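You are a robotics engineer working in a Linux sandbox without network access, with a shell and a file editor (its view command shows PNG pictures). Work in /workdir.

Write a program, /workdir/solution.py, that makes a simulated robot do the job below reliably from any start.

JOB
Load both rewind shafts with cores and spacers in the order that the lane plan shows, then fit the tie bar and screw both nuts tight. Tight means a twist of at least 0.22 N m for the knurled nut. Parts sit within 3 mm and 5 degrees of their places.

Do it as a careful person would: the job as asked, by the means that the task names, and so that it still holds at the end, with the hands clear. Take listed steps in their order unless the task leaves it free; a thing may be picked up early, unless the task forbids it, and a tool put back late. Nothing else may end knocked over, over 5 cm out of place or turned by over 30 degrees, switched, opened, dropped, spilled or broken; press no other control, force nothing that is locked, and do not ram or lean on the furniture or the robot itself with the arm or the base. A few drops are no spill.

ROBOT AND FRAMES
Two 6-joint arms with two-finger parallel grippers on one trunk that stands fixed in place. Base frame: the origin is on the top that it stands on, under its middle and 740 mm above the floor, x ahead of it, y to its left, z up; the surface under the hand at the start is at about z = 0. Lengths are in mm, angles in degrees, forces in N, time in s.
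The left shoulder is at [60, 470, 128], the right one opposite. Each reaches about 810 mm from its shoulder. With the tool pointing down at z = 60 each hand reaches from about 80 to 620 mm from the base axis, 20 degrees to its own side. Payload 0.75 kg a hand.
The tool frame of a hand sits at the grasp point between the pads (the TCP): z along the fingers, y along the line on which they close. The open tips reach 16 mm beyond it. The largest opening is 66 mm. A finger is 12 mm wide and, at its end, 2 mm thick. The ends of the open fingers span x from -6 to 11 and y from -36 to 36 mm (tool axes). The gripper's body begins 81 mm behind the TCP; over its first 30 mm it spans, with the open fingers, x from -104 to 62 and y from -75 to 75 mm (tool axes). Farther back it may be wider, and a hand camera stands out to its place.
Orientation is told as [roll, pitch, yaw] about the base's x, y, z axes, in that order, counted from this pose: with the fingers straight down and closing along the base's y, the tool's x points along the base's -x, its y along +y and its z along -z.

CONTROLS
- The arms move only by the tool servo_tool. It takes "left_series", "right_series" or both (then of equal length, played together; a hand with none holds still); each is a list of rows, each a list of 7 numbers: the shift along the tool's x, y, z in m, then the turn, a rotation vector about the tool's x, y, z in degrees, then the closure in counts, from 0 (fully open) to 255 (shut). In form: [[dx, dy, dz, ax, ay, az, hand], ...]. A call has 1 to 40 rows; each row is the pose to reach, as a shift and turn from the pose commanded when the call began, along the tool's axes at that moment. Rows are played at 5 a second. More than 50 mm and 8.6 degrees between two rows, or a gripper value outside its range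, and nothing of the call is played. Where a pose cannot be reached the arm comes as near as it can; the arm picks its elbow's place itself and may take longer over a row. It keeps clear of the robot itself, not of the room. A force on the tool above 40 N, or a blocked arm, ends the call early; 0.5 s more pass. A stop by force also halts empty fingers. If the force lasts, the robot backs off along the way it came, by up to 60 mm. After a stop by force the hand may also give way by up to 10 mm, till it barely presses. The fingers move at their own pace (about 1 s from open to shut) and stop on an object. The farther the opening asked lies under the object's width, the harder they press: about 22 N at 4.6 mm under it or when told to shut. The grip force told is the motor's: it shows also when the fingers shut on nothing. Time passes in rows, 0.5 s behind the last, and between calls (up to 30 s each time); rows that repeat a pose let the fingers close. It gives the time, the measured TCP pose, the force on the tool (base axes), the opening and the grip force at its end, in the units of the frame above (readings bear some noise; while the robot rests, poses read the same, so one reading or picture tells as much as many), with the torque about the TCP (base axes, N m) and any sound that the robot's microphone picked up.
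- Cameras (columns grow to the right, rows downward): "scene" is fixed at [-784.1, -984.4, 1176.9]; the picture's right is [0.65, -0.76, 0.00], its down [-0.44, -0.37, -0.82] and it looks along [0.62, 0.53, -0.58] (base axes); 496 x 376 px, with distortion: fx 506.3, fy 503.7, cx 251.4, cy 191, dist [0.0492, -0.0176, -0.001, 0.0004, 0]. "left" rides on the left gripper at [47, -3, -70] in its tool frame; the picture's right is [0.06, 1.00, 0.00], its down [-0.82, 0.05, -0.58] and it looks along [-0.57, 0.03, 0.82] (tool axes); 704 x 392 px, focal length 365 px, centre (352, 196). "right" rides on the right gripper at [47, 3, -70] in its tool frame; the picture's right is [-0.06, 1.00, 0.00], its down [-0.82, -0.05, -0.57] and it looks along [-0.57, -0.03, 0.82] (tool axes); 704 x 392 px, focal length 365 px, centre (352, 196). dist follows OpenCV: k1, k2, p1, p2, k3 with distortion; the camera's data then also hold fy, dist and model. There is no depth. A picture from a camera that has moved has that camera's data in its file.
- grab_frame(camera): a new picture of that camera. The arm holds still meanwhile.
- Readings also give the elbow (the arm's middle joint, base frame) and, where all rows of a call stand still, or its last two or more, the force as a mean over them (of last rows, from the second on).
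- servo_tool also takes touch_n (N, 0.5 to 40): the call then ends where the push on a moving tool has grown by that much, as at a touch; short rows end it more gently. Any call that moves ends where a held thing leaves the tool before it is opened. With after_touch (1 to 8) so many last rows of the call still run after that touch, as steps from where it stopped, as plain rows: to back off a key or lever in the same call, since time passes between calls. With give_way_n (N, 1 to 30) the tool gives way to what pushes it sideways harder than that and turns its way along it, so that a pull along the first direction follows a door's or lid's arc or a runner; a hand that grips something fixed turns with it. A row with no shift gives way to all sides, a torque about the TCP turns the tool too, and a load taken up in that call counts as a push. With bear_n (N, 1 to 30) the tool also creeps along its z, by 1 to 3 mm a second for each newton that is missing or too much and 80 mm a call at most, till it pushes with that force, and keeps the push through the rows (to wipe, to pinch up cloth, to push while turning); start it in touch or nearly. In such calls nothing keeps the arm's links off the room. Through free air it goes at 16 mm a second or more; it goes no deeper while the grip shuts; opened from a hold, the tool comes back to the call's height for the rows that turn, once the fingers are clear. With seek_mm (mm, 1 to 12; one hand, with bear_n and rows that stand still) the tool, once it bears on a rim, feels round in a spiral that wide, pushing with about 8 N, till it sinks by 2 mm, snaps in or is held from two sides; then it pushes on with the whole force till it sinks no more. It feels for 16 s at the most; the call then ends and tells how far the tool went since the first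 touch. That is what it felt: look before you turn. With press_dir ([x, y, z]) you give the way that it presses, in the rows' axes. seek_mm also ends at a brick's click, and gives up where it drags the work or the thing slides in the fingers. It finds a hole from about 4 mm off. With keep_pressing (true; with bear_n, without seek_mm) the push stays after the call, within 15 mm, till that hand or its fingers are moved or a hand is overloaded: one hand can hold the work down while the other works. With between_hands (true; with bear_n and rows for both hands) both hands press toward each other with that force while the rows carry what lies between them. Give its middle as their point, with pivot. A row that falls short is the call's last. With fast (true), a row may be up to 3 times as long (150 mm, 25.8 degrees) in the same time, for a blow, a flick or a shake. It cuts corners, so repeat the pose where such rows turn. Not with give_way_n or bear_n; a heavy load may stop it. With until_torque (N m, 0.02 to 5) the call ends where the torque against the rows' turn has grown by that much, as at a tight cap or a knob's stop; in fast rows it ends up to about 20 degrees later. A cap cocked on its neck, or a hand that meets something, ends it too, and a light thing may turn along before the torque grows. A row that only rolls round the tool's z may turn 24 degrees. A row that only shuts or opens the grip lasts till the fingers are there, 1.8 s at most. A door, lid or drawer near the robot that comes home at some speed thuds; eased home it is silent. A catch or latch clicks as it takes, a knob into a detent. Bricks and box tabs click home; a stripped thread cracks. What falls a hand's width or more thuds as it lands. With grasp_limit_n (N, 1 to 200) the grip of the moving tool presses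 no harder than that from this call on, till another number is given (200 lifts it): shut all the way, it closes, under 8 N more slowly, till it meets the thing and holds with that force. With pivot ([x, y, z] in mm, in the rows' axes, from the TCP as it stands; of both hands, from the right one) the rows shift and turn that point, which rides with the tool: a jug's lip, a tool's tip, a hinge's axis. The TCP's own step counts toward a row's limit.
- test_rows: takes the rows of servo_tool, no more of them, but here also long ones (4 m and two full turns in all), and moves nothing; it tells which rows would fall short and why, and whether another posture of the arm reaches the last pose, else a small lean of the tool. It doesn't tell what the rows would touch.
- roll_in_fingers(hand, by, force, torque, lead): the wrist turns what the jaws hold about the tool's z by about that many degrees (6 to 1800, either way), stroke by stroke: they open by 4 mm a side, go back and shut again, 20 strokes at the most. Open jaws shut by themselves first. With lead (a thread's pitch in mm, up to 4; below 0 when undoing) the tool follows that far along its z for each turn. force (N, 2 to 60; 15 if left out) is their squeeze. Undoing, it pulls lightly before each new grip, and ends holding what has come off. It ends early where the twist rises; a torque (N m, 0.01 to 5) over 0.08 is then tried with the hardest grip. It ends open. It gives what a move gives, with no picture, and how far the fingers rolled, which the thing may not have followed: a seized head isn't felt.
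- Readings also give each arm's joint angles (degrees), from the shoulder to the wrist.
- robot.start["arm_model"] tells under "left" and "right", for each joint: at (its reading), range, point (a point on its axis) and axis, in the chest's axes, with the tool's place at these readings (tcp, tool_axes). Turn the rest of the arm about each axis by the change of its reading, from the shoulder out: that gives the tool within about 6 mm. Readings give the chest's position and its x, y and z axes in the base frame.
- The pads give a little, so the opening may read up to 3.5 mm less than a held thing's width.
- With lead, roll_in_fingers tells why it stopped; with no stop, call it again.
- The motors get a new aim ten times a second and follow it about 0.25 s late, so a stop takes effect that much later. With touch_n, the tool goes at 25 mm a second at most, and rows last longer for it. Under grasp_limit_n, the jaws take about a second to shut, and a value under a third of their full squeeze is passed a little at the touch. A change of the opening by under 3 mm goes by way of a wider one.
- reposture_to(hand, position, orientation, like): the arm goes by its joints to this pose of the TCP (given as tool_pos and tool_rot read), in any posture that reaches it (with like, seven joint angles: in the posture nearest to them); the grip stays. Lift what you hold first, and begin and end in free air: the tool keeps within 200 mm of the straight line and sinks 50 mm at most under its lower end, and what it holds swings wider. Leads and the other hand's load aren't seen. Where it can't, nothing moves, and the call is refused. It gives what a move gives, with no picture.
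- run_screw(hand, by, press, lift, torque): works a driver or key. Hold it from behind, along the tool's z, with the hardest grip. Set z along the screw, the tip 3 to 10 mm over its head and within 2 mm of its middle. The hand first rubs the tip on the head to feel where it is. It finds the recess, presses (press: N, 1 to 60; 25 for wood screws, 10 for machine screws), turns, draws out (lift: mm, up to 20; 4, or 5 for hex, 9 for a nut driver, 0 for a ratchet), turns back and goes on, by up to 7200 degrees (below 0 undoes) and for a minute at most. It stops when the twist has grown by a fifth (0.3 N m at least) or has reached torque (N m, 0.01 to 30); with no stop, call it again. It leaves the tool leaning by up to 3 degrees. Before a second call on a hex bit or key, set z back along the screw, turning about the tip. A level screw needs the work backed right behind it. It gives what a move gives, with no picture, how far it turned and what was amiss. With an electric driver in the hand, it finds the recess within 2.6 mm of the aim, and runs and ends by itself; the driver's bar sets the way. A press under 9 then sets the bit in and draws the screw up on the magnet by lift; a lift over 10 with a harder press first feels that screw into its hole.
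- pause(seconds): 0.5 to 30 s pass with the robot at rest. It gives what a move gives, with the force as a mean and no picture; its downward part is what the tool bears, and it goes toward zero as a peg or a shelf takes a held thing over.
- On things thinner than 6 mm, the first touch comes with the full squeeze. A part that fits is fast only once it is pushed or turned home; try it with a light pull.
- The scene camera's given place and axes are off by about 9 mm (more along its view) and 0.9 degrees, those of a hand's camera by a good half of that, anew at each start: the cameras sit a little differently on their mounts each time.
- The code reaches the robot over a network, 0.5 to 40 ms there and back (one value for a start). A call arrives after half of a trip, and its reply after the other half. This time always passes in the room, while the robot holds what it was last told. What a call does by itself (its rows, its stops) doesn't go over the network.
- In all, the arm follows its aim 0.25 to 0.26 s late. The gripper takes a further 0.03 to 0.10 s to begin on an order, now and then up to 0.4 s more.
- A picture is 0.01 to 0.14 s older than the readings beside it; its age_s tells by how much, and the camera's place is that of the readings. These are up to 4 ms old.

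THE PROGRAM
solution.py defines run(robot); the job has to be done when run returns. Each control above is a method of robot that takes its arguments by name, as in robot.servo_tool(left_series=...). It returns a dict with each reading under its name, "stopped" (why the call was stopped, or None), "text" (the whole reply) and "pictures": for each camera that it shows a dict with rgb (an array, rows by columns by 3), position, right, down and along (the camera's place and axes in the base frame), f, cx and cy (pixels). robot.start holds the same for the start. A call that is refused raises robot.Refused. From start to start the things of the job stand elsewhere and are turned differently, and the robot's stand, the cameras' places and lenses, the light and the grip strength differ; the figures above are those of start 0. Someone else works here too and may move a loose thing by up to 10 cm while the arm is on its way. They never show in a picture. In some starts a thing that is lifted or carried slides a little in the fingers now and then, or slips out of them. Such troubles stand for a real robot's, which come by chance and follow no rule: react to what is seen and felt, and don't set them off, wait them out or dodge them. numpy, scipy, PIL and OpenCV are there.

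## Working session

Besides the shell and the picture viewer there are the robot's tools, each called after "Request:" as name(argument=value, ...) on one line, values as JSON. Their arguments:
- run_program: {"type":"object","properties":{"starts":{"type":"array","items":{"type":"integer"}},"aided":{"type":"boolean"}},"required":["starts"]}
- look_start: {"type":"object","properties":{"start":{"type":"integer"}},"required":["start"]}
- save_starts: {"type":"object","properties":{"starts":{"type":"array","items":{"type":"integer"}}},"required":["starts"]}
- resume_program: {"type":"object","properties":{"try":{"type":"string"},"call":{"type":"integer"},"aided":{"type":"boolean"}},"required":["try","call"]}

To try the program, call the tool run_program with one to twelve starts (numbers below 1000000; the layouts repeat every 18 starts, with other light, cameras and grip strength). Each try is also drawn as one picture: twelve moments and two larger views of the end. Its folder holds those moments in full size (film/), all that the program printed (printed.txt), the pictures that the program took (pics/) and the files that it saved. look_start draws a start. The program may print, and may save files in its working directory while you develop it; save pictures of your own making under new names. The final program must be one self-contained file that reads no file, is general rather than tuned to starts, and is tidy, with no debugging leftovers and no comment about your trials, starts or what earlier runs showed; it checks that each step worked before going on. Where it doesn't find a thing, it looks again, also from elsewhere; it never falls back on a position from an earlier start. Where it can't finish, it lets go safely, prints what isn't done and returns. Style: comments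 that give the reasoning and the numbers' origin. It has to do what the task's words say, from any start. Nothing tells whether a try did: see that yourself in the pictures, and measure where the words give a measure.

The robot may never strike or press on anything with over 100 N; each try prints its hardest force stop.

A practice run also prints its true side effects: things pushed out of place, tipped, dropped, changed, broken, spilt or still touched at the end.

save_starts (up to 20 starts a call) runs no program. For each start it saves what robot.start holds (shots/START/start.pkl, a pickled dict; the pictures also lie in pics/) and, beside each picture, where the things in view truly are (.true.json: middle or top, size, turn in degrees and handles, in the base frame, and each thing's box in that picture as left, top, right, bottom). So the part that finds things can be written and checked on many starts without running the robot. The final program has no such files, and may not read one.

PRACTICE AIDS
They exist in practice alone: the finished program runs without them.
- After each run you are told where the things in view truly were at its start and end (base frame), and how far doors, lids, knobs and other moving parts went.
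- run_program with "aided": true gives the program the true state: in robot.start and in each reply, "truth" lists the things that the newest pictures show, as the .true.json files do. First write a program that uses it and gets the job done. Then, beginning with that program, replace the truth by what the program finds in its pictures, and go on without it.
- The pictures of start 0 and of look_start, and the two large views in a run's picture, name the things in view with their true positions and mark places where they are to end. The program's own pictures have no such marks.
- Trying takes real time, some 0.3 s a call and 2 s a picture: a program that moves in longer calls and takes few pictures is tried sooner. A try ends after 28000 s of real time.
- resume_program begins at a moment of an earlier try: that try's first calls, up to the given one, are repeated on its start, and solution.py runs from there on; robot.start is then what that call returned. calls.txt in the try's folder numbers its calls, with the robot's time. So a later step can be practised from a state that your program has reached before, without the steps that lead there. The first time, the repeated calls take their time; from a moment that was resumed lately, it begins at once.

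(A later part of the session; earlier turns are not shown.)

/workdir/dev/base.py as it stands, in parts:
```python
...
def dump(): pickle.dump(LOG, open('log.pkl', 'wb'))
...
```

View /workdir/pics/a.png

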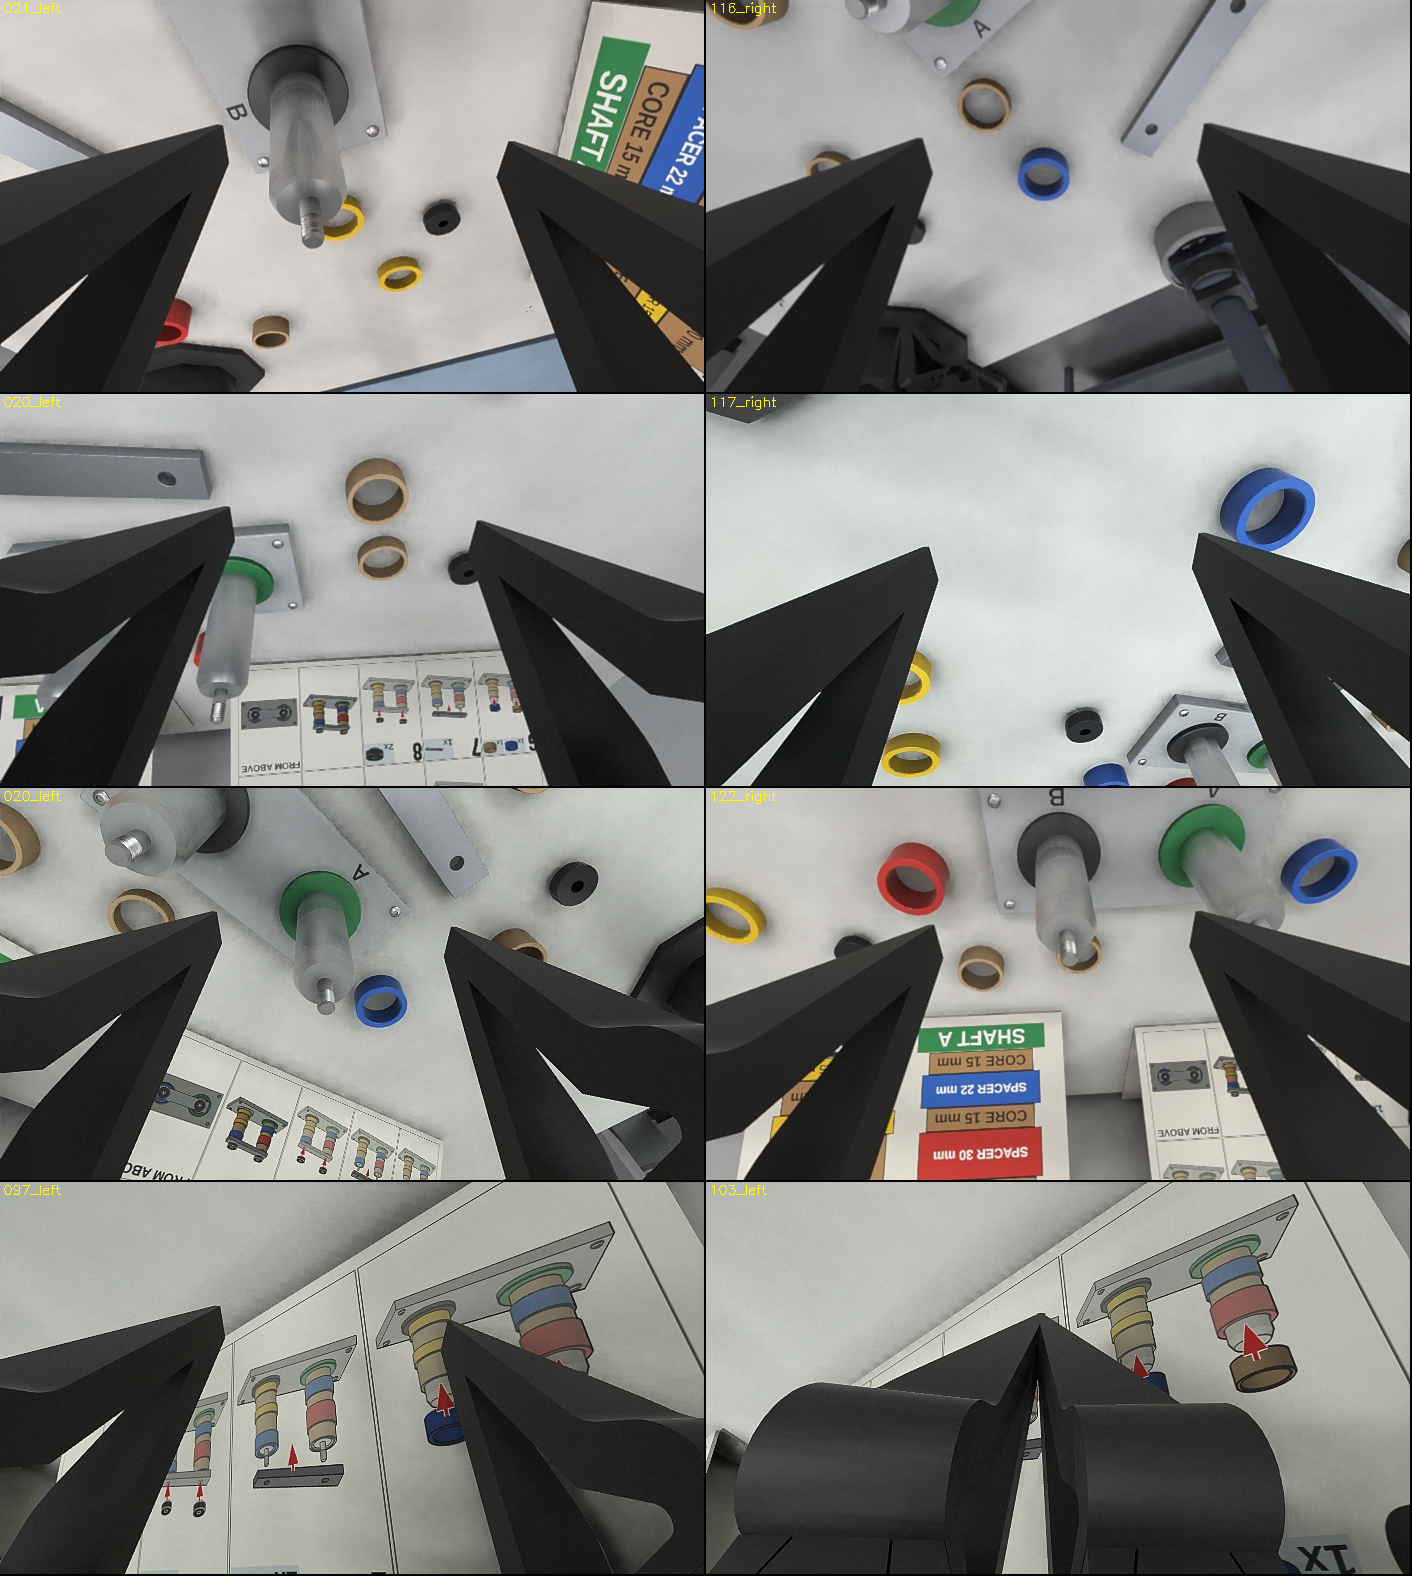

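View /workdir/runs/004_start17/film.png

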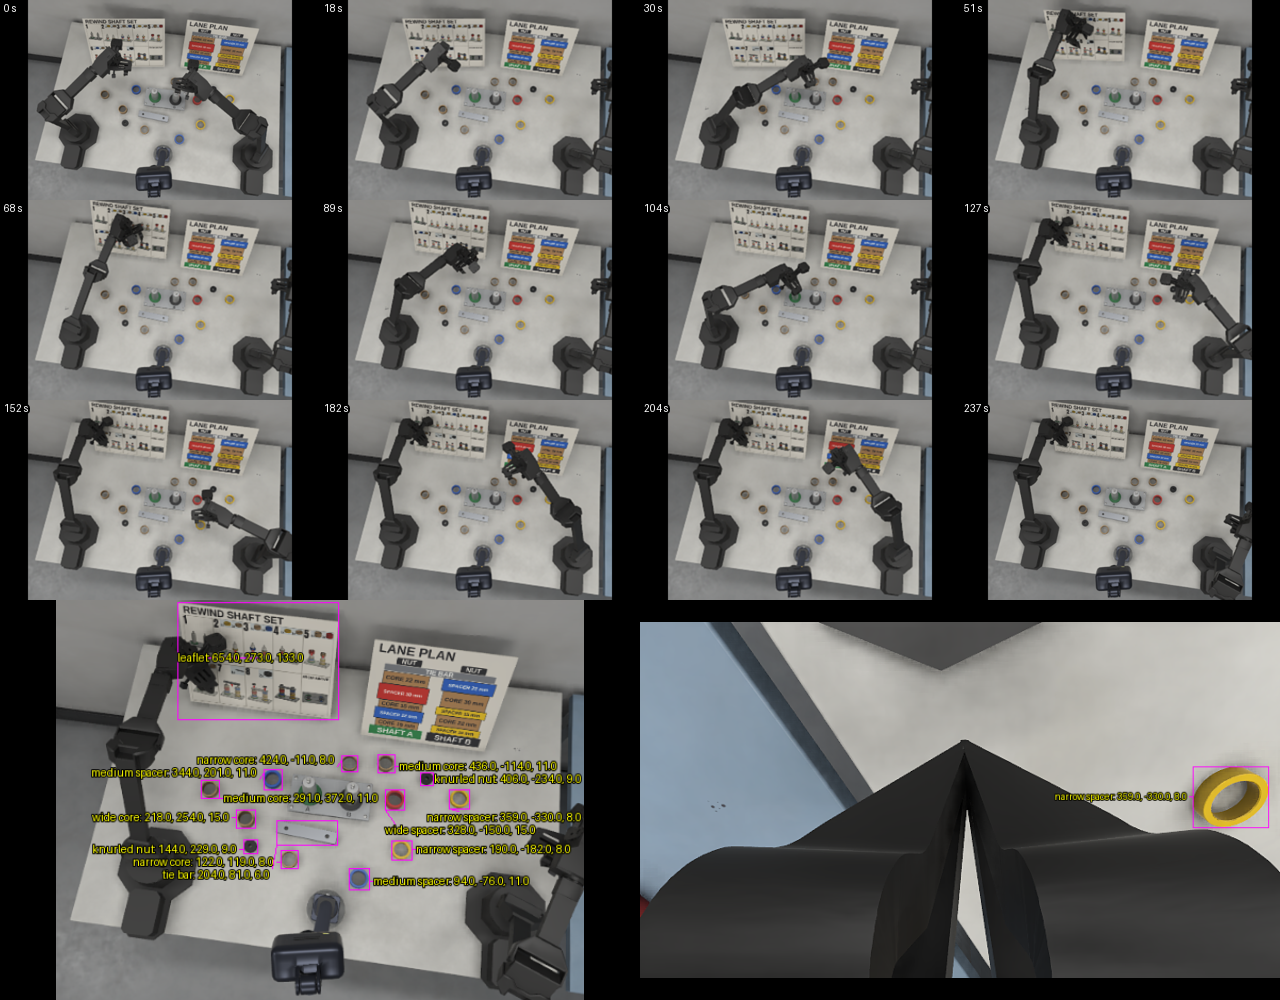

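```bash
cd /workdir && head -22 runs/004_start17/out.txt | cut -c1-150; python3 - <<'EOF'
import pickle, numpy as np
seen=set()
for s in (0,7,14,17):
    L=pickle.load(open(f'runs/004_start{s}/log.pkl','rb'))
    base=set(L[1][2].keys())
    for i,(n,k,r,c) in enumerate(L):
        if n=='servo_tool':
            ex=set(r.keys())-base
            ex={e for e in ex if 'joints allow' not in e}
            e=np.linalg.norm(np.array(r[c[0]+'_tool_pos'])-c[1])
            if ex: print(s,i,r['time_s'],{e:r[e] for e in ex}, round(e), r[c[0]+'_joint angles'])
EOF
```

```text
left t 2.6 cmd [330. 500. 280.] [0. 0. 0.] err [ 2.8 -1.2 -2.9] [-0.5  0.9  0. ] F [6.8, -0.2, 3.6] gap 66.0 None []
right t 6.5 cmd [ 330. -500.  280.] [0. 0. 0.] err [-3.9 -0.5 -1.7] [ 0.8  0.3 -0. ] F [-6.1, 1.3, -4.5] gap 66.0 None []
left t 11.1 cmd [416.9 267.5 264.6] [   1.8   -5.2 -121.5] err [-0.8  1.5  0.9] [-0.1 -0.2  0.3] F [-6.1, 4.1, -4.6] gap 66.0 None []
left t 12.4 cmd [426.9 277.5 274.6] [  -6.3   -2.8 -114.9] err [-2.4 -1.1  0.7] [-0.4 -0.3 -0.3] F [-10.9, 4.5, -7.2] gap 66.0 None []
left t 13.8 cmd [416.9 267.5 264.6] [   1.8   -5.2 -121.5] err [ 2.4 -1.8 -8.1] [0.6 1.3 0.3] F [9.8, -5.5, 4.7] gap 66.0 None []
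left t 15.2 cmd [406.9 257.5 254.6] [  10.2   -6.7 -128.4] err [ 3.4  0.3 -6. ] [0.7 1.1 0.3] F [7.7, -3.7, 4.0] gap 66.0 None []
left t 16.5 cmd [416.9 267.5 264.6] [   1.8   -5.2 -121.5] err [-2.2 -0.5  1.8] [-0.2 -0.1 -0.1] F [-8.6, 4.2, -6.2] gap 66.0 None []
left t 18.3 cmd [387.9 288.5 268.4] [   1.5   16.7 -114.6] err [ 5.1 -2.4 -5. ] [ 0.5  0.6 -0.2] F [7.8, -5.4, 3.5] gap 66.0 None []
left t 21.5 cmd [291.1 251.8 193.9] [  7.5   0.1 -39.5] err [ 2.6 -1.  -3.2] [0.7 0.3 0.2] F [6.5, -6.5, 3.0] gap 66.0 None []
left t 24.9 cmd [255.7  28.2 226. ] [ 3.8  3.7 40.5] err [ 2.3  1.7 -1.1] [ 0.2 -0.5 -0. ] F [-6.1, 12.8, -6.2] gap 66.0 None []
left t 26.0 cmd [219.8 -74.5 274.1] [ 8.8 -4.6 38. ] err [ 27.6  76.4 -38.1] [-6.4  2.4  2. ] F [-4.1, 11.5, -4.4] gap 66.0 None []
left t 30.0 cmd [323.9 -50.6 261.5] [  0.    0.  -64.7] err [ 26.8  76.2 -54.2] [-5.5  2.8  1.9] F [5.3, -7.6, 4.1] gap 66.0 None []
left t 33.4 cmd [428.  -26.7 249. ] [   3.7    0.3 -167.4] err [  9.   75.9 -49.4] [-5.9  3.6 15.6] F [-0.2, -0.6, 1.4] gap 66.0 None []
left t 35.0 cmd [376.  -37.3 267.5] [  0.   0. -84.] err [ 47.4  81.7 -70.1] [ -7.7  -1.3 -39.7] F [-1.1, 3.7, -2.7] gap 66.0 None []
left t 38.3 cmd [324.1 -48.  286.1] [-7.6 -2.7 -0.4] err [ 52.8 116.8 -79.1] [ -7.4  -0.7 -40.2] F [8.5, -9.9, 4.7] gap 66.0 None []
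left t 41.3 cmd [205.1 149.6 269.9] [  7.6   3.4 -64.8] err [ 206.   143.  -105.5] [ -8.6  -0.7 -39.8] F [7.1, -4.7, 2.5] gap 66.0 None []
left t 45.1 cmd [225.  -60.1 244.1] [  1.9 -10.7  31.7] err [ 64.9 183.2 -70.3] [ -8.2  -2.5 -40. ] F [-3.5, 7.2, -3.0] gap 66.0 None []
left t 48.8 cmd [322.3 251.6 293.3] [ -9.3  -6.  -65.3] err [232.1  42.2 -99.1] [ -8.5  -2.4 -36.5] F [-7.2, 1.3, 1.4] gap 66.0 None []
left t 49.6 cmd [332.3 261.6 303.3] [-11.8   2.1 -59.2] err [ 223.1   32.6 -112.4] [-16.1  -6.5 -42.1] F [-5.7, 1.0, 0.0] gap 66.0 None []
left t 51.0 cmd [322.3 251.6 293.3] [ -9.3  -6.  -65.3] err [ 220.7   39.6 -125.5] [-15.8  -5.  -41.8] F [16.1, -4.3, 4.1] gap 66.0 None []
left t 52.4 cmd [312.3 241.6 283.3] [ -5.8 -13.7 -71.9] err [ 217.1   47.  -126.6] [-15.9  -4.5 -41.7] F [15.4, -2.3, 2.6] gap 66.0 None []
left t 53.7 cmd [322.3 251.6 293.3] [ -9.3  -6.  -65.3] err [ 219.5   42.4 -111.5] [-16.   -6.7 -42.3] F [-15.1, 4.4, -4.9] gap 66.0 None []
0 6 14.8 {'left hand out of reach, approached as far as the arm can': 'row 2 (row 2: joint 5 at its end (1 is at the shoulder); short by 8.0 mm and 5.0 degrees)'} 6 [53.1, 31.6, 0.0, 35.3, 2.6, 125.7, -108.7]
0 20 34.2 {'left hand out of reach, approached as far as the arm can': 'row 9 (row 9: the arm is stretched; short by 11.0 mm and 1.0 degrees)'} 69 [64.3, 45.0, 0.0, 14.1, -5.2, 109.8, 74.5]
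0 61 84.8 {'left hand out of reach, approached as far as the arm can': 'row 5 (row 5: joint 5 at its end (1 is at the shoulder); short by 11.0 mm and 0.0 degrees)'} 49 [49.2, 44.0, 0.0, 13.5, -5.0, 124.8, -75.1]
0 102 144.2 {'right hand out of reach, approached as far as the arm can': 'row 14 (row 14: the arm is stretched; short by 4.0 mm and 1.0 degrees)'} 43 [51.1, 49.1, 0.0, 16.8, 6.9, 108.9, -100.1]
0 117 163.9 {'right hand out of reach, approached as far as the arm can': 'row 9 (row 9: joint 5 at its end (1 is at the shoulder); short by 5.0 mm and 3.0 degrees)'} 41 [62.3, 48.1, 0.0, 16.7, -0.8, 124.0, 117.2]
0 122 172.9 {'right hand out of reach, approached as far as the arm can': 'row 7 (row 7: joint 5 at its end (1 is at the shoulder); short by 9.0 mm and 2.0 degrees)'} 40 [46.4, 31.2, 0.0, 27.3, 0.2, 124.9, -37.2]
0 148 203.0 {'right hand out of reach, approached as far as the arm can': 'row 5 (row 5: joint 5 at its end (1 is at the shoulder); short by 20.0 mm and 3.0 degrees)'} 52 [48.9, 38.8, 0.0, 19.0, 11.3, 123.7, -28.8]
7 5 12.6 {'left hand out of reach, approached as far as the arm can': 'row 2 (row 2: the arm is stretched; short by 5.0 mm and 3.0 degrees)'} 5 [72.3, 46.4, 0.0, 13.7, -6.6, 118.7, 49.2]
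7 11 18.4 {'left hand out of reach, approached as far as the arm can': 'row 5 (row 5: the arm is stretched; short by 7.0 mm and 7.0 degrees)'} 58 [72.8, 46.5, 0.0, 12.8, -9.0, 118.0, 67.3]
7 16 24.4 {'left hand out of reach, approached as far as the arm can': 'row 1 (row 1: the arm is stretched; short by 9.0 mm and 6.0 degrees)'} 222 [55.1, 50.6, 0.0, 15.6, 2.5, 100.5, -49.1]
7 24 33.1 {'left hand out of reach, approached as far as the arm can': 'row 9 (row 9: the arm is stretched; short by 4.0 mm and 3.0 degrees)'} 196 [69.6, 53.9, 0.0, 16.2, -9.4, 101.0, 84.0]
7 26 33.9 {'left hand out of reach, approached as far as the arm can': 'row 1 (row 1: the arm is stretched; short by 14.0 mm and 5.0 degrees)'} 164 [69.6, 55.0, 0.0, 12.9, -8.9, 102.3, 84.6]
7 30 40.1 {'left hand out of reach, approached as far as the arm can': 'row 2 (row 2: the arm is stretched; short by 3.0 mm and 2.0 degrees)'} 193 [65.6, 55.2, 0.0, 13.5, -20.0, 107.8, -58.6]
7 36 45.5 {'left hand out of reach, approached as far as the arm can': 'row 3 (row 3: the arm is stretched; short by 23.0 mm and 3.0 degrees)'} 312 [59.8, 51.1, 0.0, 15.4, -12.4, 101.0, -77.5]
7 40 49.4 {'left hand out of reach, approached as far as the arm can': 'row 5 (row 5: the arm is stretched; short by 17.0 mm and 4.0 degrees)'} 194 [73.5, 59.3, 0.0, 16.7, -21.1, 94.9, -64.5]
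7 42 52.8 {'left hand out of reach, approached as far as the arm can': "row 14 (row 14: the arm would meet the robot's body; short by 8.0 mm and 3.0 degrees)"} 341 [96.2, 25.5, 0.0, 89.0, -26.5, 76.0, 65.2]
7 44 53.5 {'left hand out of reach, approached as far as the arm can': "row 1 (row 1: the arm would meet the robot's body; short by 25.0 mm and 3.0 degrees)"} 261 [96.2, 25.5, 0.0, 89.1, -26.5, 76.0, 65.4]
7 60 74.0 {'left hand out of reach, approached as far as the arm can': "row 7 (row 7: the arm would meet the robot's body; short by 7.0 mm and 5.0 degrees)"} 243 [97.4, 29.5, 0.0, 81.5, -32.3, 85.9, 124.0]
7 62 77.6 {'the left wrist leant on something, up to 8 N': ''} 253 [94.5, -10.4, 0.0, 126.4, -30.8, 76.3, 34.2]
7 75 93.0 {'left hand out of reach, approached as far as the arm can': "row 7 (row 7: the arm would meet the robot's body; short by 27.0 mm and 4.0 degrees)"} 297 [101.7, -24.2, 0.0, 151.8, -30.2, 69.0, 127.9]
7 97 116.1 {'right hand out of reach, approached as far as the arm can': 'row 9 (row 9: joint 5 at its end (1 is at the shoulder); short by 11.0 mm and 2.0 degrees)'} 97 [61.9, 43.5, 0.0, 15.0, 0.5, 122.0, -81.4]
14 3 10.6 {'left hand out of reach, approached as far as the arm can': 'row 18 (row 18: joint 5 at its end (1 is at the shoulder); short by 19.0 mm and 5.0 degrees)'} 37 [53.7, 39.4, 0.0, 19.3, 3.3, 123.2, -61.3]
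14 5 11.4 {'left hand out of reach, approached as far as the arm can': 'row 1 (row 1: joint 5 at its end (1 is at the shoulder); short by 8.0 mm and 5.0 degrees)'} 27 [53.7, 39.9, 0.0, 18.3, 3.6, 123.4, -61.1]
14 90 119.9 {'right hand out of reach, approached as far as the arm can': 'row 7 (row 7: joint 5 at its end (1 is at the shoulder); short by 11.0 mm and 6.0 degrees)'} 39 [62.9, 44.6, 0.0, 15.3, -0.2, 123.5, 14.2]
14 153 206.7 {'right hand out of reach, approached as far as the arm can': "row 8 (row 8: the arm would meet the robot's body; short by 5.0 mm and 1.0 degrees)"} 224 [-12.5, -67.6, 0.0, 148.8, 6.9, 95.7, 6.9]
17 17 26.0 {'left hand out of reach, approached as far as the arm can': 'row 2 (row 2: the arm is stretched; short by 29.0 mm and 2.0 degrees)'} 90 [67.1, 43.9, 0.0, 19.9, 3.3, 120.7, 108.6]
17 20 33.4 {'left hand out of reach, approached as far as the arm can': 'row 14 (row 14: the arm is stretched; short by 8.0 mm and 7.0 degrees)'} 91 [45.7, 51.4, 0.0, 13.3, 7.4, 108.9, -103.1]
17 22 35.0 {'left hand out of reach, approached as far as the arm can': 'row 5 (row 5: the arm is stretched; short by 5.0 mm and 7.0 degrees)'} 118 [47.4, 50.3, 0.0, 15.7, 6.4, 109.2, -74.1]
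17 29 48.8 {'left hand out of reach, approached as far as the arm can': 'row 15 (row 15: the arm is stretched; short by 12.0 mm and 3.0 degrees)'} 256 [14.1, 51.8, 0.0, 14.8, 16.9, 119.8, -81.4]
17 31 49.6 {'left hand out of reach, approached as far as the arm can': 'row 1 (row 1: the arm is stretched; short by 8.0 mm and 5.0 degrees)'} 252 [14.1, 52.5, 0.0, 14.1, 16.9, 120.1, -81.4]
17 47 67.9 {'left hand out of reach, approached as far as the arm can': 'row 8 (row 8: the arm is stretched; short by 11.0 mm and 3.0 degrees)'} 221 [16.8, 57.6, 0.0, 17.7, 21.9, 101.0, -130.9]
17 69 99.9 {'left hand out of reach, approached as far as the arm can': 'row 4 (row 4: the arm is stretched; short by 27.0 mm and 5.0 degrees)'} 217 [10.3, 53.0, 0.0, 15.9, 18.6, 105.4, -118.5]
17 78 117.0 {'stopped in row 9 (left hand)': 'the force on the tool passed its limit at 55 N (the readings are from after the stop); the commanded pose is now the measured one', 'stops so far': '1, the hardest at 55 N'} 279 [0.3, 34.2, 0.0, 68.4, 18.6, 78.9, -43.9]
17 80 118.8 {'stops so far': '1, the hardest at 55 N'} 280 [0.1, 34.1, 0.0, 68.7, 18.6, 78.2, -45.5]
17 82 120.8 {'stops so far': '1, the hardest at 55 N'} 280 [0.1, 34.1, 0.0, 68.7, 18.6, 78.2, -45.5]
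17 84 123.0 {'stops so far': '1, the hardest at 55 N'} 280 [0.1, 34.1, 0.0, 68.7, 18.5, 78.2, -45.5]
17 86 126.6 {'stops so far': '1, the hardest at 55 N'} 4 [42.8, -5.3, 0.0, 93.8, 2.5, 84.3, -41.9]
17 88 128.0 {'stops so far': '1, the hardest at 55 N'} 3 [37.8, -1.4, 0.0, 88.0, 12.3, 87.9, -52.3]
17 89 129.3 {'stops so far': '1, the hardest at 55 N'} 4 [42.8, -3.5, 0.0, 92.6, 2.7, 84.9, -42.0]
17 91 130.7 {'stops so far': '1, the hardest at 55 N'} 4 [48.2, -6.0, 0.0, 97.4, -7.2, 82.8, -30.4]
17 92 132.0 {'stops so far': '1, the hardest at 55 N'} 4 [42.9, -5.1, 0.0, 93.3, 2.3, 84.5, -42.0]
17 94 134.0 {'stops so far': '1, the hardest at 55 N'} 5 [59.1, -14.5, 0.0, 99.7, 4.8, 88.5, -14.7]
17 96 136.2 {'stops so far': '1, the hardest at 55 N'} 4 [58.9, 18.6, 0.0, 66.7, -3.5, 95.9, -33.0]
17 98 139.4 {'stops so far': '1, the hardest at 55 N'} 2 [69.1, 22.8, 0.0, 49.0, -10.7, 110.2, 43.7]
17 100 141.2 {'stops so far': '1, the hardest at 55 N'} 11 [70.3, 19.3, 0.0, 61.7, -6.9, 94.1, 66.3]
17 102 144.2 {'stops so far': '1, the hardest at 55 N'} 5 [60.0, -0.7, 0.0, 95.6, -2.1, 83.3, -10.2]
17 104 146.2 {'right hand out of reach, approached as far as the arm can': 'row 6 (row 6: the arm is stretched; short by 10.0 mm and 1.0 degrees)', 'stops so far': '1, the hardest at 55 N'} 10 [60.5, 46.9, 0.0, 16.8, 1.2, 120.8, -20.5]
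17 106 148.4 {'stops so far': '1, the hardest at 55 N'} 12 [46.3, 21.6, 0.0, 49.3, -2.4, 112.1, -40.5]
17 108 151.6 {'stops so far': '1, the hardest at 55 N'} 11 [66.2, -6.9, 0.0, 105.7, 1.1, 85.0, 54.4]
17 110 154.3 {'stops so far': '1, the hardest at 55 N'} 10 [57.8, 40.0, 0.0, 32.3, -7.6, 103.3, -17.8]
17 112 155.7 {'stops so far': '1, the hardest at 55 N'} 11 [54.2, 47.9, 0.0, 14.9, 1.5, 110.5, -24.2]
17 113 156.8 {'right hand out of reach, approached as far as the arm can': 'row 2 (row 2: joint 3 at its end (1 is at the shoulder); short by 10.0 mm and 5.0 degrees)', 'stops so far': '1, the hardest at 55 N'} 12 [55.7, 47.8, 0.0, 19.5, -3.1, 109.0, -21.5]
17 115 158.2 {'stops so far': '1, the hardest at 55 N'} 10 [59.3, 41.7, 0.0, 33.5, -11.9, 104.0, -14.4]
17 116 159.5 {'stops so far': '1, the hardest at 55 N'} 8 [55.9, 44.5, 0.0, 22.3, -3.3, 107.5, -21.3]
17 118 162.7 {'stops so far': '1, the hardest at 55 N'} 27 [15.9, 6.1, 0.0, 93.5, 9.8, 75.8, -96.1]
17 120 164.5 {'stops so far': '1, the hardest at 55 N'} 14 [30.3, 6.3, 0.0, 88.3, 9.7, 84.5, -64.7]
17 122 167.3 {'right hand out of reach, approached as far as the arm can': 'row 11 (row 11: the arm is stretched; short by 17.0 mm and 3.0 degrees)', 'stops so far': '1, the hardest at 55 N'} 56 [66.4, 42.1, 0.0, 17.3, 6.4, 116.5, 22.0]
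17 124 170.0 {'stops so far': '1, the hardest at 55 N'} 85 [58.4, -12.3, 0.0, 93.5, 0.6, 97.6, -7.2]
17 126 173.2 {'stops so far': '1, the hardest at 55 N'} 56 [56.0, 29.4, 0.0, 35.0, 4.1, 112.7, 62.7]
17 128 178.0 {'stops so far': '1, the hardest at 55 N'} 62 [39.2, 23.6, 0.0, 52.2, 2.9, 96.3, -86.2]
17 130 181.6 {'stops so far': '1, the hardest at 55 N'} 55 [47.7, 30.6, 0.0, 35.3, 4.5, 112.6, 8.2]
17 131 185.2 {'stops so far': '1, the hardest at 55 N'} 56 [57.4, 40.4, 0.0, 14.4, 3.5, 123.1, 103.2]
17 133 189.9 {'stops so far': '1, the hardest at 55 N'} 83 [32.5, -3.5, 0.0, 93.7, 3.2, 88.5, -56.1]
17 135 192.5 {'stops so far': '1, the hardest at 55 N'} 93 [34.0, -12.9, 0.0, 94.9, 2.7, 98.5, -0.2]
17 137 193.9 {'stops so far': '1, the hardest at 55 N'} 89 [30.0, -9.1, 0.0, 89.1, 10.3, 104.1, -8.3]
17 138 195.3 {'stops so far': '1, the hardest at 55 N'} 93 [33.8, -12.6, 0.0, 94.7, 3.1, 99.1, -0.2]
17 140 196.7 {'stops so far': '1, the hardest at 55 N'} 93 [39.2, -16.8, 0.0, 100.6, -5.2, 95.3, 10.4]
17 141 198.0 {'stops so far': '1, the hardest at 55 N'} 89 [34.5, -14.2, 0.0, 95.8, 2.3, 98.7, 0.5]
17 143 201.8 {'stops so far': '1, the hardest at 55 N'} 82 [14.8, 14.1, 0.0, 71.6, 7.9, 86.4, -113.7]
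17 145 204.2 {'stops so far': '1, the hardest at 55 N'} 49 [40.4, 34.9, 0.0, 45.9, 1.8, 100.7, -94.9]
17 147 206.2 {'stops so far': '1, the hardest at 55 N'} 76 [27.5, 15.4, 0.0, 81.8, 1.9, 87.4, -78.6]
17 149 210.8 {'stops so far': '1, the hardest at 55 N'} 73 [45.1, -3.9, 0.0, 99.7, 6.9, 79.5, 60.6]
17 151 214.8 {'stops so far': '1, the hardest at 55 N'} 53 [49.0, 21.1, 0.0, 62.2, 4.2, 95.2, -36.8]
17 152 217.7 {'right hand out of reach, approached as far as the arm can': 'row 12 (row 12: the arm is stretched; short by 10.0 mm and 7.0 degrees)', 'stops so far': '1, the hardest at 55 N'} 50 [50.3, 46.6, 0.0, 15.9, 4.0, 109.7, -109.4]
17 154 221.7 {'stops so far': '1, the hardest at 55 N'} 60 [62.7, -18.2, 0.0, 101.9, 5.8, 96.1, 4.7]
17 156 224.5 {'right hand out of reach, approached as far as the arm can': 'row 10 (row 10: the arm is stretched; short by 4.0 mm and 1.0 degrees)', 'stops so far': '1, the hardest at 55 N'} 24 [60.8, 47.5, 0.0, 17.0, 5.9, 116.1, -60.5]
17 158 228.3 {'stops so far': '1, the hardest at 55 N'} 69 [45.9, -16.2, 0.0, 99.2, 6.2, 97.3, 19.8]
17 159 231.0 {'stops so far': '1, the hardest at 55 N'} 159 [-21.7, -43.1, 0.0, 134.8, 3.3, 94.5, -3.0]
17 161 233.0 {'stops so far': '1, the hardest at 55 N'} 159 [-21.6, -43.1, 0.0, 134.9, 3.2, 94.5, -2.9]
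17 163 235.0 {'stops so far': '1, the hardest at 55 N'} 159 [-21.6, -43.1, 0.0, 135.0, 3.1, 94.5, -2.9]
17 165 237.2 {'stops so far': '1, the hardest at 55 N'} 159 [-21.4, -43.1, 0.0, 135.0, 3.0, 94.4, -2.7]
```

```bash
cd /workdir && cat > dev/kin.py <<'EOF'
import numpy as np
from scipy.spatial.transform import Rotation as Rot
R0 = np.diag([-1.0, 1.0, -1.0])
def rpy2R(rpy): return Rot.from_euler('xyz', rpy, degrees=True).as_matrix() @ R0
def ry(a): c,s=np.cos(np.radians(a)),np.sin(np.radians(a)); return np.array([[c,0,s],[0,1,0],[-s,0,c]])
def rz(a): c,s=np.cos(np.radians(a)),np.sin(np.radians(a)); return np.array([[c,-s,0],[s,c,0],[0,0,1]])
def chain(side,q):
    s=-1 if side=='left' else 1
    p0=np.array([60,-s*470,128.]); A=rz(s*q[0]); B=A@ry(q[1]); e=p0+B@[59.55,0,300]; C=B@ry(q[2]); w=e+C@[0,0,300]
    D=C@rz(s*q[3]); E=D@ry(q[4]); F=E@rz(s*q[5]); t=w+F@[0,0,199.7]
    return t,F,np.array([p0,p0,e,w,w,w]),np.array([s*A[:,2],A[:,1],A[:,1],s*C[:,2],D[:,1],s*F[:,2]])
def fk(side,q): return chain(side,q)[:2]
def jac(side,q):
    t,F,P,A=chain(side,q)
    return np.vstack([np.cross(A,t-P).T*np.pi/180,A.T])
def ik(side,p,R):
    s=-1 if side=='left' else 1
    w=p-199.7*R[:,2]-[60,-s*470,128.]
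    az=np.degrees(np.arctan2(w[1],w[0])); r=np.hypot(*w[:2]); d=np.hypot(r,w[2]); U=np.hypot(59.55,300); b=np.degrees(np.arctan2(59.55,300))
    el=np.degrees(np.arccos((d*d-U*U-9e4)/(600*U)))
    q2=np.degrees(np.arctan2(r,w[2])-np.arccos((d*d+U*U-9e4)/(2*d*U)))-b; q3=el+b
    M=(rz(az)@ry(q2+q3)).T@R
    return np.array([s*az,q2,q3,s*np.degrees(np.arctan2(M[1,2],M[0,2])),np.degrees(np.arccos(M[2,2])),s*np.degrees(np.arctan2(M[2,1],-M[2,0]))])
def q6(r,side): return np.delete(np.array(r[side+'_joint angles']),2)
EOF
python3 - <<'EOF'
import sys; sys.path.insert(0,'dev')
from kin import *; import pickle
np.set_printoptions(precision=2,suppress=True,linewidth=160)
for s in (0,7,14,17):
    L=pickle.load(open(f'runs/004_start{s}/log.pkl','rb'))
    for side in ('left','right'):
        E=[];Q=[];C=[]
        for i,(n,k,r,c) in enumerate(L):
            if n in('servo_tool','start'):
                q=q6(r,side); p,R=fk(side,q); pm=np.array(r[side+'_tool_pos']); Rm=rpy2R(r[side+'_tool_rot'])
                E.append(np.r_[pm-p, Rot.from_matrix(Rm@R.T).as_rotvec(degrees=True)]); Q.append(ik(side,pm,Rm)-q)
            if side in r['pictures']:
                P=r['pictures'][side]; C.append(np.r_[Rm.T@(P['position']-pm), Rm.T@P['right']*100,Rm.T@P['along']*100])
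        print(s,side,np.mean(E,0),np.std(E,0),np.std(Q,0)); print('   ',np.mean(C,0),np.std(C,0)[:3], L[0][2]['chest position'], L[-2][2]['chest position'])
EOF
```

```text
0 left [-0.03  0.   -0.12 -0.02 -0.02  0.06] [0.19 0.18 0.29 0.05 0.05 0.04] [0.04 0.04 0.06 0.05 0.06 0.04]
    [ 47.49  -3.1  -69.47   5.95  99.82  -0.06 -57.45   3.47  81.78] [0.47 0.49 0.16] [-0.0, 0.1, 128.0] [-0.0, 0.1, 128.0]
0 right [ 0.03 -0.02  0.07  0.02 -0.03 -0.05] [0.19 0.21 0.23 0.05 0.06 0.04] [0.04 0.06 0.11 0.05 0.07 0.04]
    [ 47.49   2.74 -70.56  -6.01  99.82   0.09 -57.39  -3.53  81.81] [0.19 0.17 0.21] [-0.0, 0.1, 128.0] [-0.0, 0.1, 128.0]
7 left [ 0.12 -0.03  0.08 -0.02 -0.05  0.04] [0.23 0.19 0.26 0.05 0.06 0.05] [0.04  nan  nan  nan  nan  nan]
    [ 47.62  -2.99 -69.89   5.8   99.83   0.07 -57.41   3.28  81.81] [0.32 0.5  0.32] [0.3, 0.1, 128.0] [0.3, 0.1, 128.0]
7 right [-0.04  0.01 -0.01  0.03 -0.03 -0.05] [0.22 0.15 0.2  0.06 0.05 0.05] [0.04 0.04 0.05 0.05 0.04 0.06]
    [ 47.47   2.73 -70.39  -6.18  99.81  -0.08 -57.35  -3.49  81.85] [0.24 0.18 0.17] [0.3, 0.1, 128.0] [0.3, 0.1, 128.0]
14 left [ 0.06  0.05  0.02 -0.02 -0.02  0.06] [0.24 0.19 0.2  0.04 0.05 0.05] [0.04 0.05 0.06 0.04 0.05 0.05]
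    [ 47.24  -3.13 -69.65   5.92  99.82   0.05 -57.51   3.37  81.74] [0.39 0.32 0.14] [0.2, -0.0, 128.0] [0.2, -0.0, 128.0]
14 right [ 0.03 -0.07 -0.01  0.01 -0.02 -0.06] [0.19 0.22 0.21 0.05 0.04 0.06] [0.05 0.06 0.11 0.04 0.08 0.07]
    [ 47.14   2.75 -70.35  -6.02  99.82   0.14 -57.39  -3.57  81.82] [0.22 0.23 0.14] [0.2, -0.0, 128.0] [0.2, -0.0, 128.0]
17 left [ 0.11 -0.01  0.19 -0.03 -0.03  0.05] [0.22 0.32 0.3  0.05 0.07 0.04] [0.03 0.09 0.16 0.05 0.1  0.05]
    [ 47.77  -2.89 -69.66   5.92  99.83  -0.03 -57.35   3.43  81.85] [0.34 0.55 0.26] [-0.1, 0.1, 128.0] [-0.1, 0.1, 128.0]
17 right [ 0.07  0.03 -0.03  0.01 -0.04 -0.04] [0.18 0.17 0.23 0.05 0.06 0.05] [0.03 0.07 0.12 0.03 0.08 0.05]
    [ 47.51   2.87 -70.57  -6.03  99.82   0.   -57.44  -3.47  81.78] [0.18 0.26 0.17] [-0.1, 0.1, 128.0] [-0.1, 0.1, 128.0]/workdir/dev/kin.py:20: RuntimeWarning: invalid value encountered in arccos
  el=np.degrees(np.arccos((d*d-U*U-9e4)/(600*U)))
/workdir/dev/kin.py:21: RuntimeWarning: invalid value encountered in arccos
  q2=np.degrees(np.arctan2(r,w[2])-np.arccos((d*d+U*U-9e4)/(2*d*U)))-b; q3=el+b
```

```bash
cd /workdir && python3 - <<'EOF'
import cv2, numpy as np
def crop(f,x,y,w=110,h=110,s=4):
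    im=cv2.imread(f)[y:y+h,x:x+w]; return cv2.resize(im,None,fx=s,fy=s,interpolation=cv2.INTER_NEAREST)
a=[crop('runs/004_start17/pics/020_left.png',85,10,110,160),crop('runs/004_start17/pics/122_right.png',300,50,110,160),crop('runs/003_start0/pics/040_right.png',290,170,110,160)]
b=[crop('runs/004_start17/pics/020_left.png',490,65),crop('runs/004_start14/pics/020_left.png',120,30),crop('runs/004_start7/pics/116_right.png',225,50)]
cv2.imwrite('pics/a.png',np.vstack([np.hstack(a),np.hstack(b)]))
EOF
```

```text
(no output)
```

View /workdir/pics/a.png

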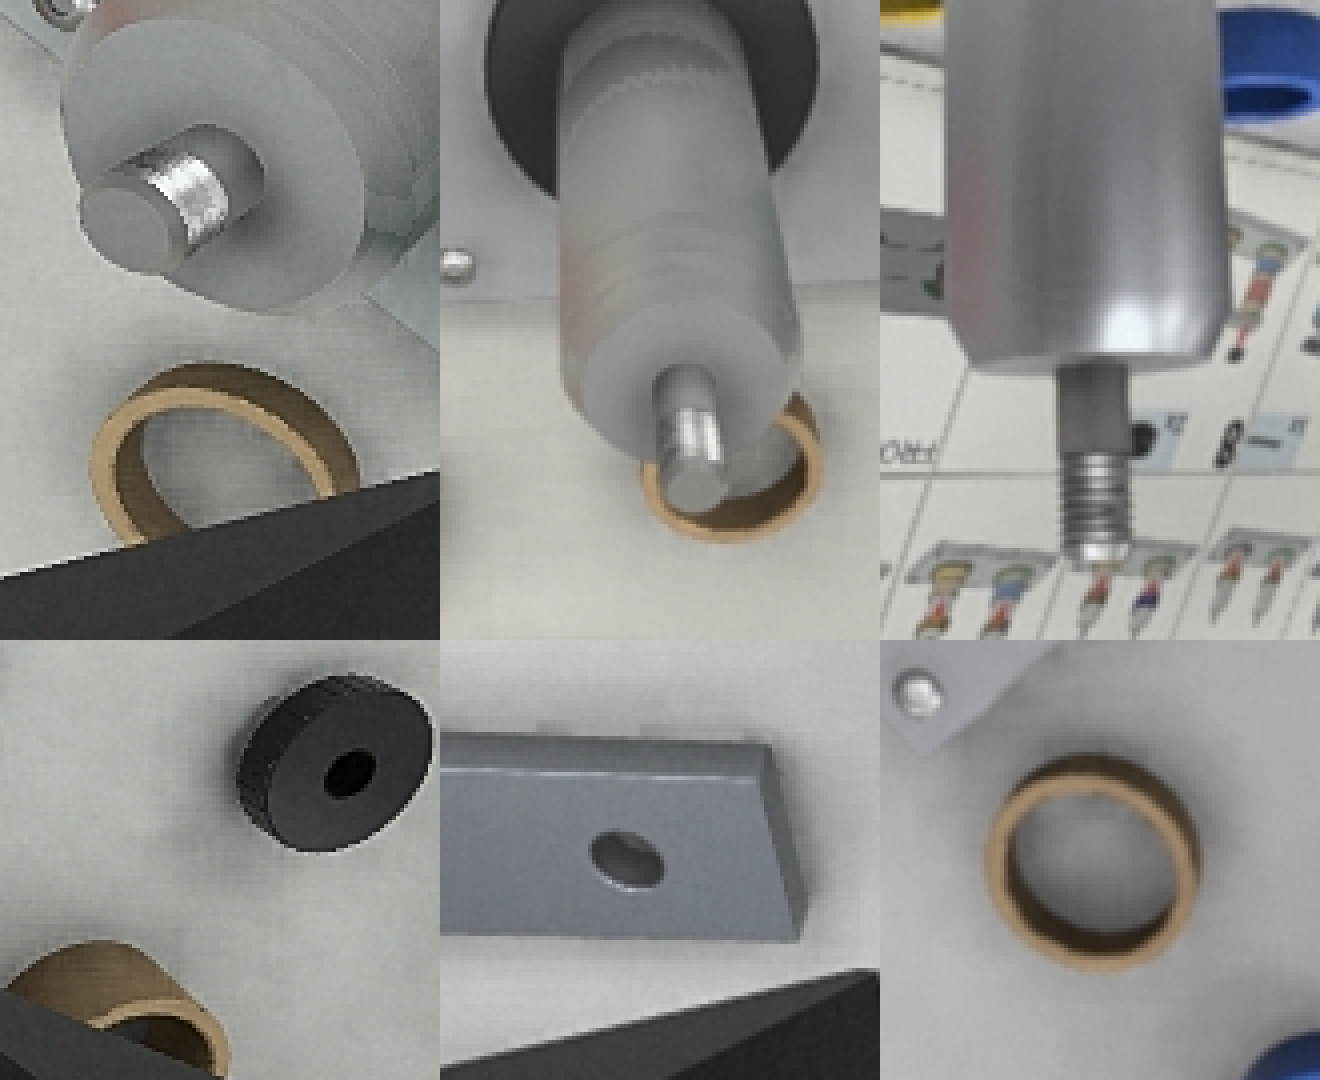

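```bash
cd /workdir && cat > dev/vis.py <<'EOF'
import numpy as np, cv2
from scipy.optimize import least_squares
from scipy.ndimage import map_coordinates, gaussian_filter1d
def balance(rgb):
    im=rgb.astype(np.float32); px=im[::4,::4].reshape(-1,3); v=px.max(1)
    grey=px[(v-px.min(1)<0.22*v)&(v>0.6*np.percentile(v,95))]
    return im/np.median(grey,axis=0)
def masks(im):
    h,s,v=cv2.split(cv2.cvtColor(cv2.GaussianBlur(im,(0,0),0.7),cv2.COLOR_RGB2HSV))
    c=s*v>0.07
    return dict(brown=c&(h>18)&(h<45)&(s>0.2)&(s<0.66), yellow=c&(h>38)&(h<65)&(s>0.55), red=c&((h<12)|(h>340))&(s>0.45),
      blue=c&(h>205)&(h<235)&(s>0.5), green=c&(h>115)&(h<165)&(s>0.35), black=(v<0.5)&(s*v<0.09))
def sample(im,uv):
    return cv2.remap(im,uv[...,0].astype(np.float32),uv[...,1].astype(np.float32),cv2.INTER_LINEAR,borderMode=cv2.BORDER_REPLICATE)
def edges(im,m):
    out=[]
    for c in cv2.findContours(m.astype(np.uint8),cv2.RETR_LIST,cv2.CHAIN_APPROX_NONE)[0]:
        if len(c)<20: continue
        c=gaussian_filter1d(c[:,0].astype(float),1.5,axis=0,mode='wrap'); t=np.roll(c,-1,0)-np.roll(c,1,0)
        n=np.c_[-t[:,1],t[:,0]]/(np.linalg.norm(t,axis=1)[:,None]+1e-9)
        d=np.arange(-2,3.01,0.25)
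        P=sample(im,c[:,None]+d[None,:,None]*n[:,None]); a=P[:,0]; b=P[:,-1]; w=a-b
        f=np.clip(((P-b[:,None])*w[:,None]).sum(2)/((w*w).sum(1)[:,None]+1e-9),0,1)
        e=c+n*(d[0]+0.25*(f.sum(1)-0.5))[:,None]
        ok=(b.min(1)>0.42)&(np.ptp(b,axis=1)<0.15)&(e>2).all(1)&(e[:,0]<im.shape[1]-3)&(e[:,1]<im.shape[0]-3)&(np.linalg.norm(w,axis=1)>0.15)
        out.append(np.c_[e,n][ok])
    return np.vstack(out) if out else np.zeros((0,4))
F=365.2
def rays(uv,f=F): return np.c_[(uv[:,0]+0.5-352)/f,(uv[:,1]+0.5-196)/f,np.ones(len(uv))]
def tube(o,d,c,R,r,h):
    """o,d in a frame whose z is the axis; c mid centre. returns outer, inner residual in px"""
    s=d[:,:2]/d[:,2:]; m=o[:2]-c[:2]+s*(c[2]-o[2])
    t=np.clip(-(m*s).sum(1)/((s*s).sum(1)+1e-12),-h/2,h/2); a=m+s*t[:,None]
    t2=np.sign((m*s).sum(1))*h/2; b=m+s*t2[:,None]
    res=[]
    for p,rad,tt in((a,R,t),(b,r,t2)):
        l=np.linalg.norm(p,axis=1); k=(p*s).sum(1)/l
        res.append((l-rad)/np.sqrt(1+k*k)*F/np.abs((c[2]+tt-o[2])/d[:,2]))
    return res
def both(*a):
    x,y=tube(*a); return np.where(abs(x)<abs(y),x,-y)
EOF
cat > dev/cal1.py <<'EOF'
import sys; sys.path.insert(0,'dev')
from kin import *; from vis import *; import pickle
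np.set_printoptions(precision=2,suppress=True,linewidth=160)
COL={'narrow spacer':'yellow','medium spacer':'blue','wide spacer':'red'}
D={}
for s in (0,7,14,17):
    L=pickle.load(open(f'runs/004_start{s}/log.pkl','rb'))
    T=[t for t in L[0][2]['truth'] if 'core' in t['name'] or 'spacer' in t['name']]
    V=[]
    for i,(n,k,r,c) in enumerate(L):
        if n in('servo_tool','start'): last=r
        for side in ('left','right'):
            if side not in r['pictures']: continue
            P=r['pictures'][side]; im=balance(P['rgb']); M=masks(im); Rc=np.c_[P['right'],P['down'],P['along']]; o=P['position']
            obs=[]
            for col in('brown','yellow','red','blue'):
                nn,lab,st,ce=cv2.connectedComponentsWithStats(M[col].astype(np.uint8))
                for j in range(1,nn):
                    if st[j,4]<120: continue
                    if col=='brown' and (cv2.dilate(M['yellow'].astype(np.uint8),np.ones((5,5)))[lab==j]).mean()>0.3: continue
                    e=edges(im,lab==j)
                    if len(e)<60: continue
                    d=rays(e)@Rc.T; dc=d.mean(0)
                    if dc[2]>-0.3: continue
                    c0=o+dc*(11-o[2])/dc[2]
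                    best=None
                    for h in {'brown':(15,22,30),'yellow':(15,),'blue':(22,),'red':(30,)}[col]:
                        R=23.5 if col=='brown' else 26
                        f=least_squares(lambda x:both(o,d,x,R,19.5,h),c0,loss='soft_l1',f_scale=0.5)
                        if best is None or f.cost<best[0].cost: best=(f,h,R)
                    f,h,R=best
                    if np.mean(abs(f.fun)<1)>0.8 and abs(f.x[2])<70:
                        obs.append(dict(col=col,h=h,R=R,e=e[abs(f.fun)<1.5],c=f.x,rms=np.median(abs(f.fun))))
            V.append(dict(side=side,i=i,o=o,Rc=Rc,obs=obs,q=q6(last,side),F=last[side+'_force'],M=last[side+'_moment']))
    D[s]=(T,V)
    print(s,len(V),sum(len(v['obs']) for v in V))
    for v in V[3:60:12]:
        for ob in v['obs']:
            t=min((t for t in T if COL.get(t['name'],'brown')==ob['col']),key=lambda t:np.linalg.norm(t['centre']-ob['c']))
            print(v['side'],v['i'],ob['col'],ob['h'],t['size'][2],ob['c']-t['centre'],round(ob['rms'],2),len(ob['e']))
pickle.dump(D,open('dev/cal1.pkl','wb'))
EOF
time python3 dev/cal1.py
```

```text
0 74 251
left 8 brown 15 15.0 [ 0.96 17.81 11.38] 0.34 167
left 8 brown 22 22.0 [-12.36  14.47  -8.62] 0.11 99
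left 8 yellow 15 15.0 [-6.75 16.84 -3.85] 0.27 169
left 8 blue 22 22.0 [-10.34  13.24  -9.41] 0.23 216
left 35 brown 30 30.0 [-10.15  12.28   0.42] 0.26 227
left 35 brown 22 22.0 [-30.91 -14.19 -20.1 ] 0.32 85
left 35 yellow 15 15.0 [-20.32   3.61 -10.96] 0.39 176
left 35 blue 22 22.0 [-9.8   7.46 -7.33] 0.16 228
left 35 blue 22 22.0 [-29.05 -14.28 -21.82] 0.34 85
left 62 brown 22 22.0 [-26.09  -1.84 -23.21] 0.5 133
left 62 yellow 15 15.0 [ -9.57  12.62 -12.5 ] 0.21 238
left 62 yellow 15 15.0 [-14.95  15.75  -6.7 ] 0.54 174
left 62 red 30 30.0 [-20.81   2.31 -20.62] 0.21 114
left 62 blue 22 22.0 [-17.77  11.58 -11.32] 0.2 150
right 88 brown 22 22.0 [ 1.42 -4.82  0.26] 0.28 370
right 88 yellow 15 15.0 [-5.7   2.23 -0.29] 0.41 70
right 115 brown 22 22.0 [ -6.64  34.47 -13.5 ] 0.46 95
right 115 blue 22 22.0 [-0.97 21.76 -8.14] 0.28 146
7 74 155
left 7 brown 30 30.0 [-17.7    5.2  -13.35] 0.56 195
left 7 yellow 15 15.0 [-1.4  -8.29  0.67] 0.33 82
right 87 brown 30 30.0 [ 19.46   2.18 -13.04] 0.33 119
right 87 blue 22 22.0 [15.33 -6.55 -6.42] 0.25 169
right 114 brown 15 15.0 [10.33 -8.03 -2.74] 0.42 215
right 114 brown 30 30.0 [21.68 -8.83 -9.54] 0.28 139
right 114 blue 22 22.0 [ 8.78 -3.67 -4.09] 0.18 131
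right 114 blue 22 22.0 [ 19.48 -14.3   -5.63] 0.29 180
14 74 205
left 34 brown 22 22.0 [-13.29 -15.72 -14.3 ] 0.27 287
left 34 brown 15 15.0 [-10.12 -14.15 -22.1 ] 0.22 137
left 34 red 30 30.0 [ -5.02 -19.2  -19.09] 0.32 134
left 60 brown 22 22.0 [-13.12 -11.02 -13.7 ] 0.36 221
left 60 brown 15 15.0 [-11.    -9.91 -19.72] 0.37 298
right 86 brown 22 22.0 [ 2.82 -0.54 -3.14] 0.24 228
right 86 brown 15 15.0 [ 5.08  3.36 -5.54] 0.48 230
right 86 blue 22 22.0 [ 8.01 -1.39  4.88] 0.19 198
right 113 yellow 15 15.0 [ 9.05 -8.87  7.6 ] 0.37 181
right 113 yellow 15 15.0 [ 14.   -10.55   5.11] 0.25 173
17 74 195
left 7 brown 30 30.0 [ -9.7  -12.5  -16.11] 0.43 146
left 7 yellow 15 15.0 [-34.77 -41.04  15.78] 0.19 80
left 7 red 30 30.0 [-24.36 -23.    11.88] 0.24 110
left 7 blue 22 22.0 [-29.1  -17.25  -1.39] 0.23 93
left 36 brown 30 30.0 [ -6.44  -9.3  -17.22] 0.39 113
left 36 brown 22 22.0 [-14.31 -21.69  14.33] 0.33 90
left 36 red 30 30.0 [-17.85 -20.18  12.01] 0.32 96
left 36 blue 22 22.0 [ -8.81 -15.74 -11.79] 0.21 105
left 64 brown 15 15.0 [-12.73 -13.2    0.65] 0.3 113
left 64 brown 22 22.0 [-15.58 -15.15   7.15] 0.24 105
left 64 red 30 30.0 [-19.03 -13.34   5.03] 0.26 78
right 90 brown 22 22.0 [-7.75  4.48 -5.63] 0.26 233
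right 90 brown 30 30.0 [-27.46  18.25 -11.9 ] 0.28 102
right 90 brown 22 22.0 [-32.07  59.96 -29.13] 0.26 75
right 90 red 30 30.0 [-7.45 -0.04 -2.22] 0.1 188
right 90 blue 22 22.0 [-13.42  -6.96   1.17] 0.26 195
right 117 brown 15 22.0 [-12.88 -50.29  26.17] 0.22 62
right 117 blue 22 22.0 [-12.75   2.    -6.95] 0.22 179
real	0m25.234s
user	0m25.288s
sys	0m1.417s
```

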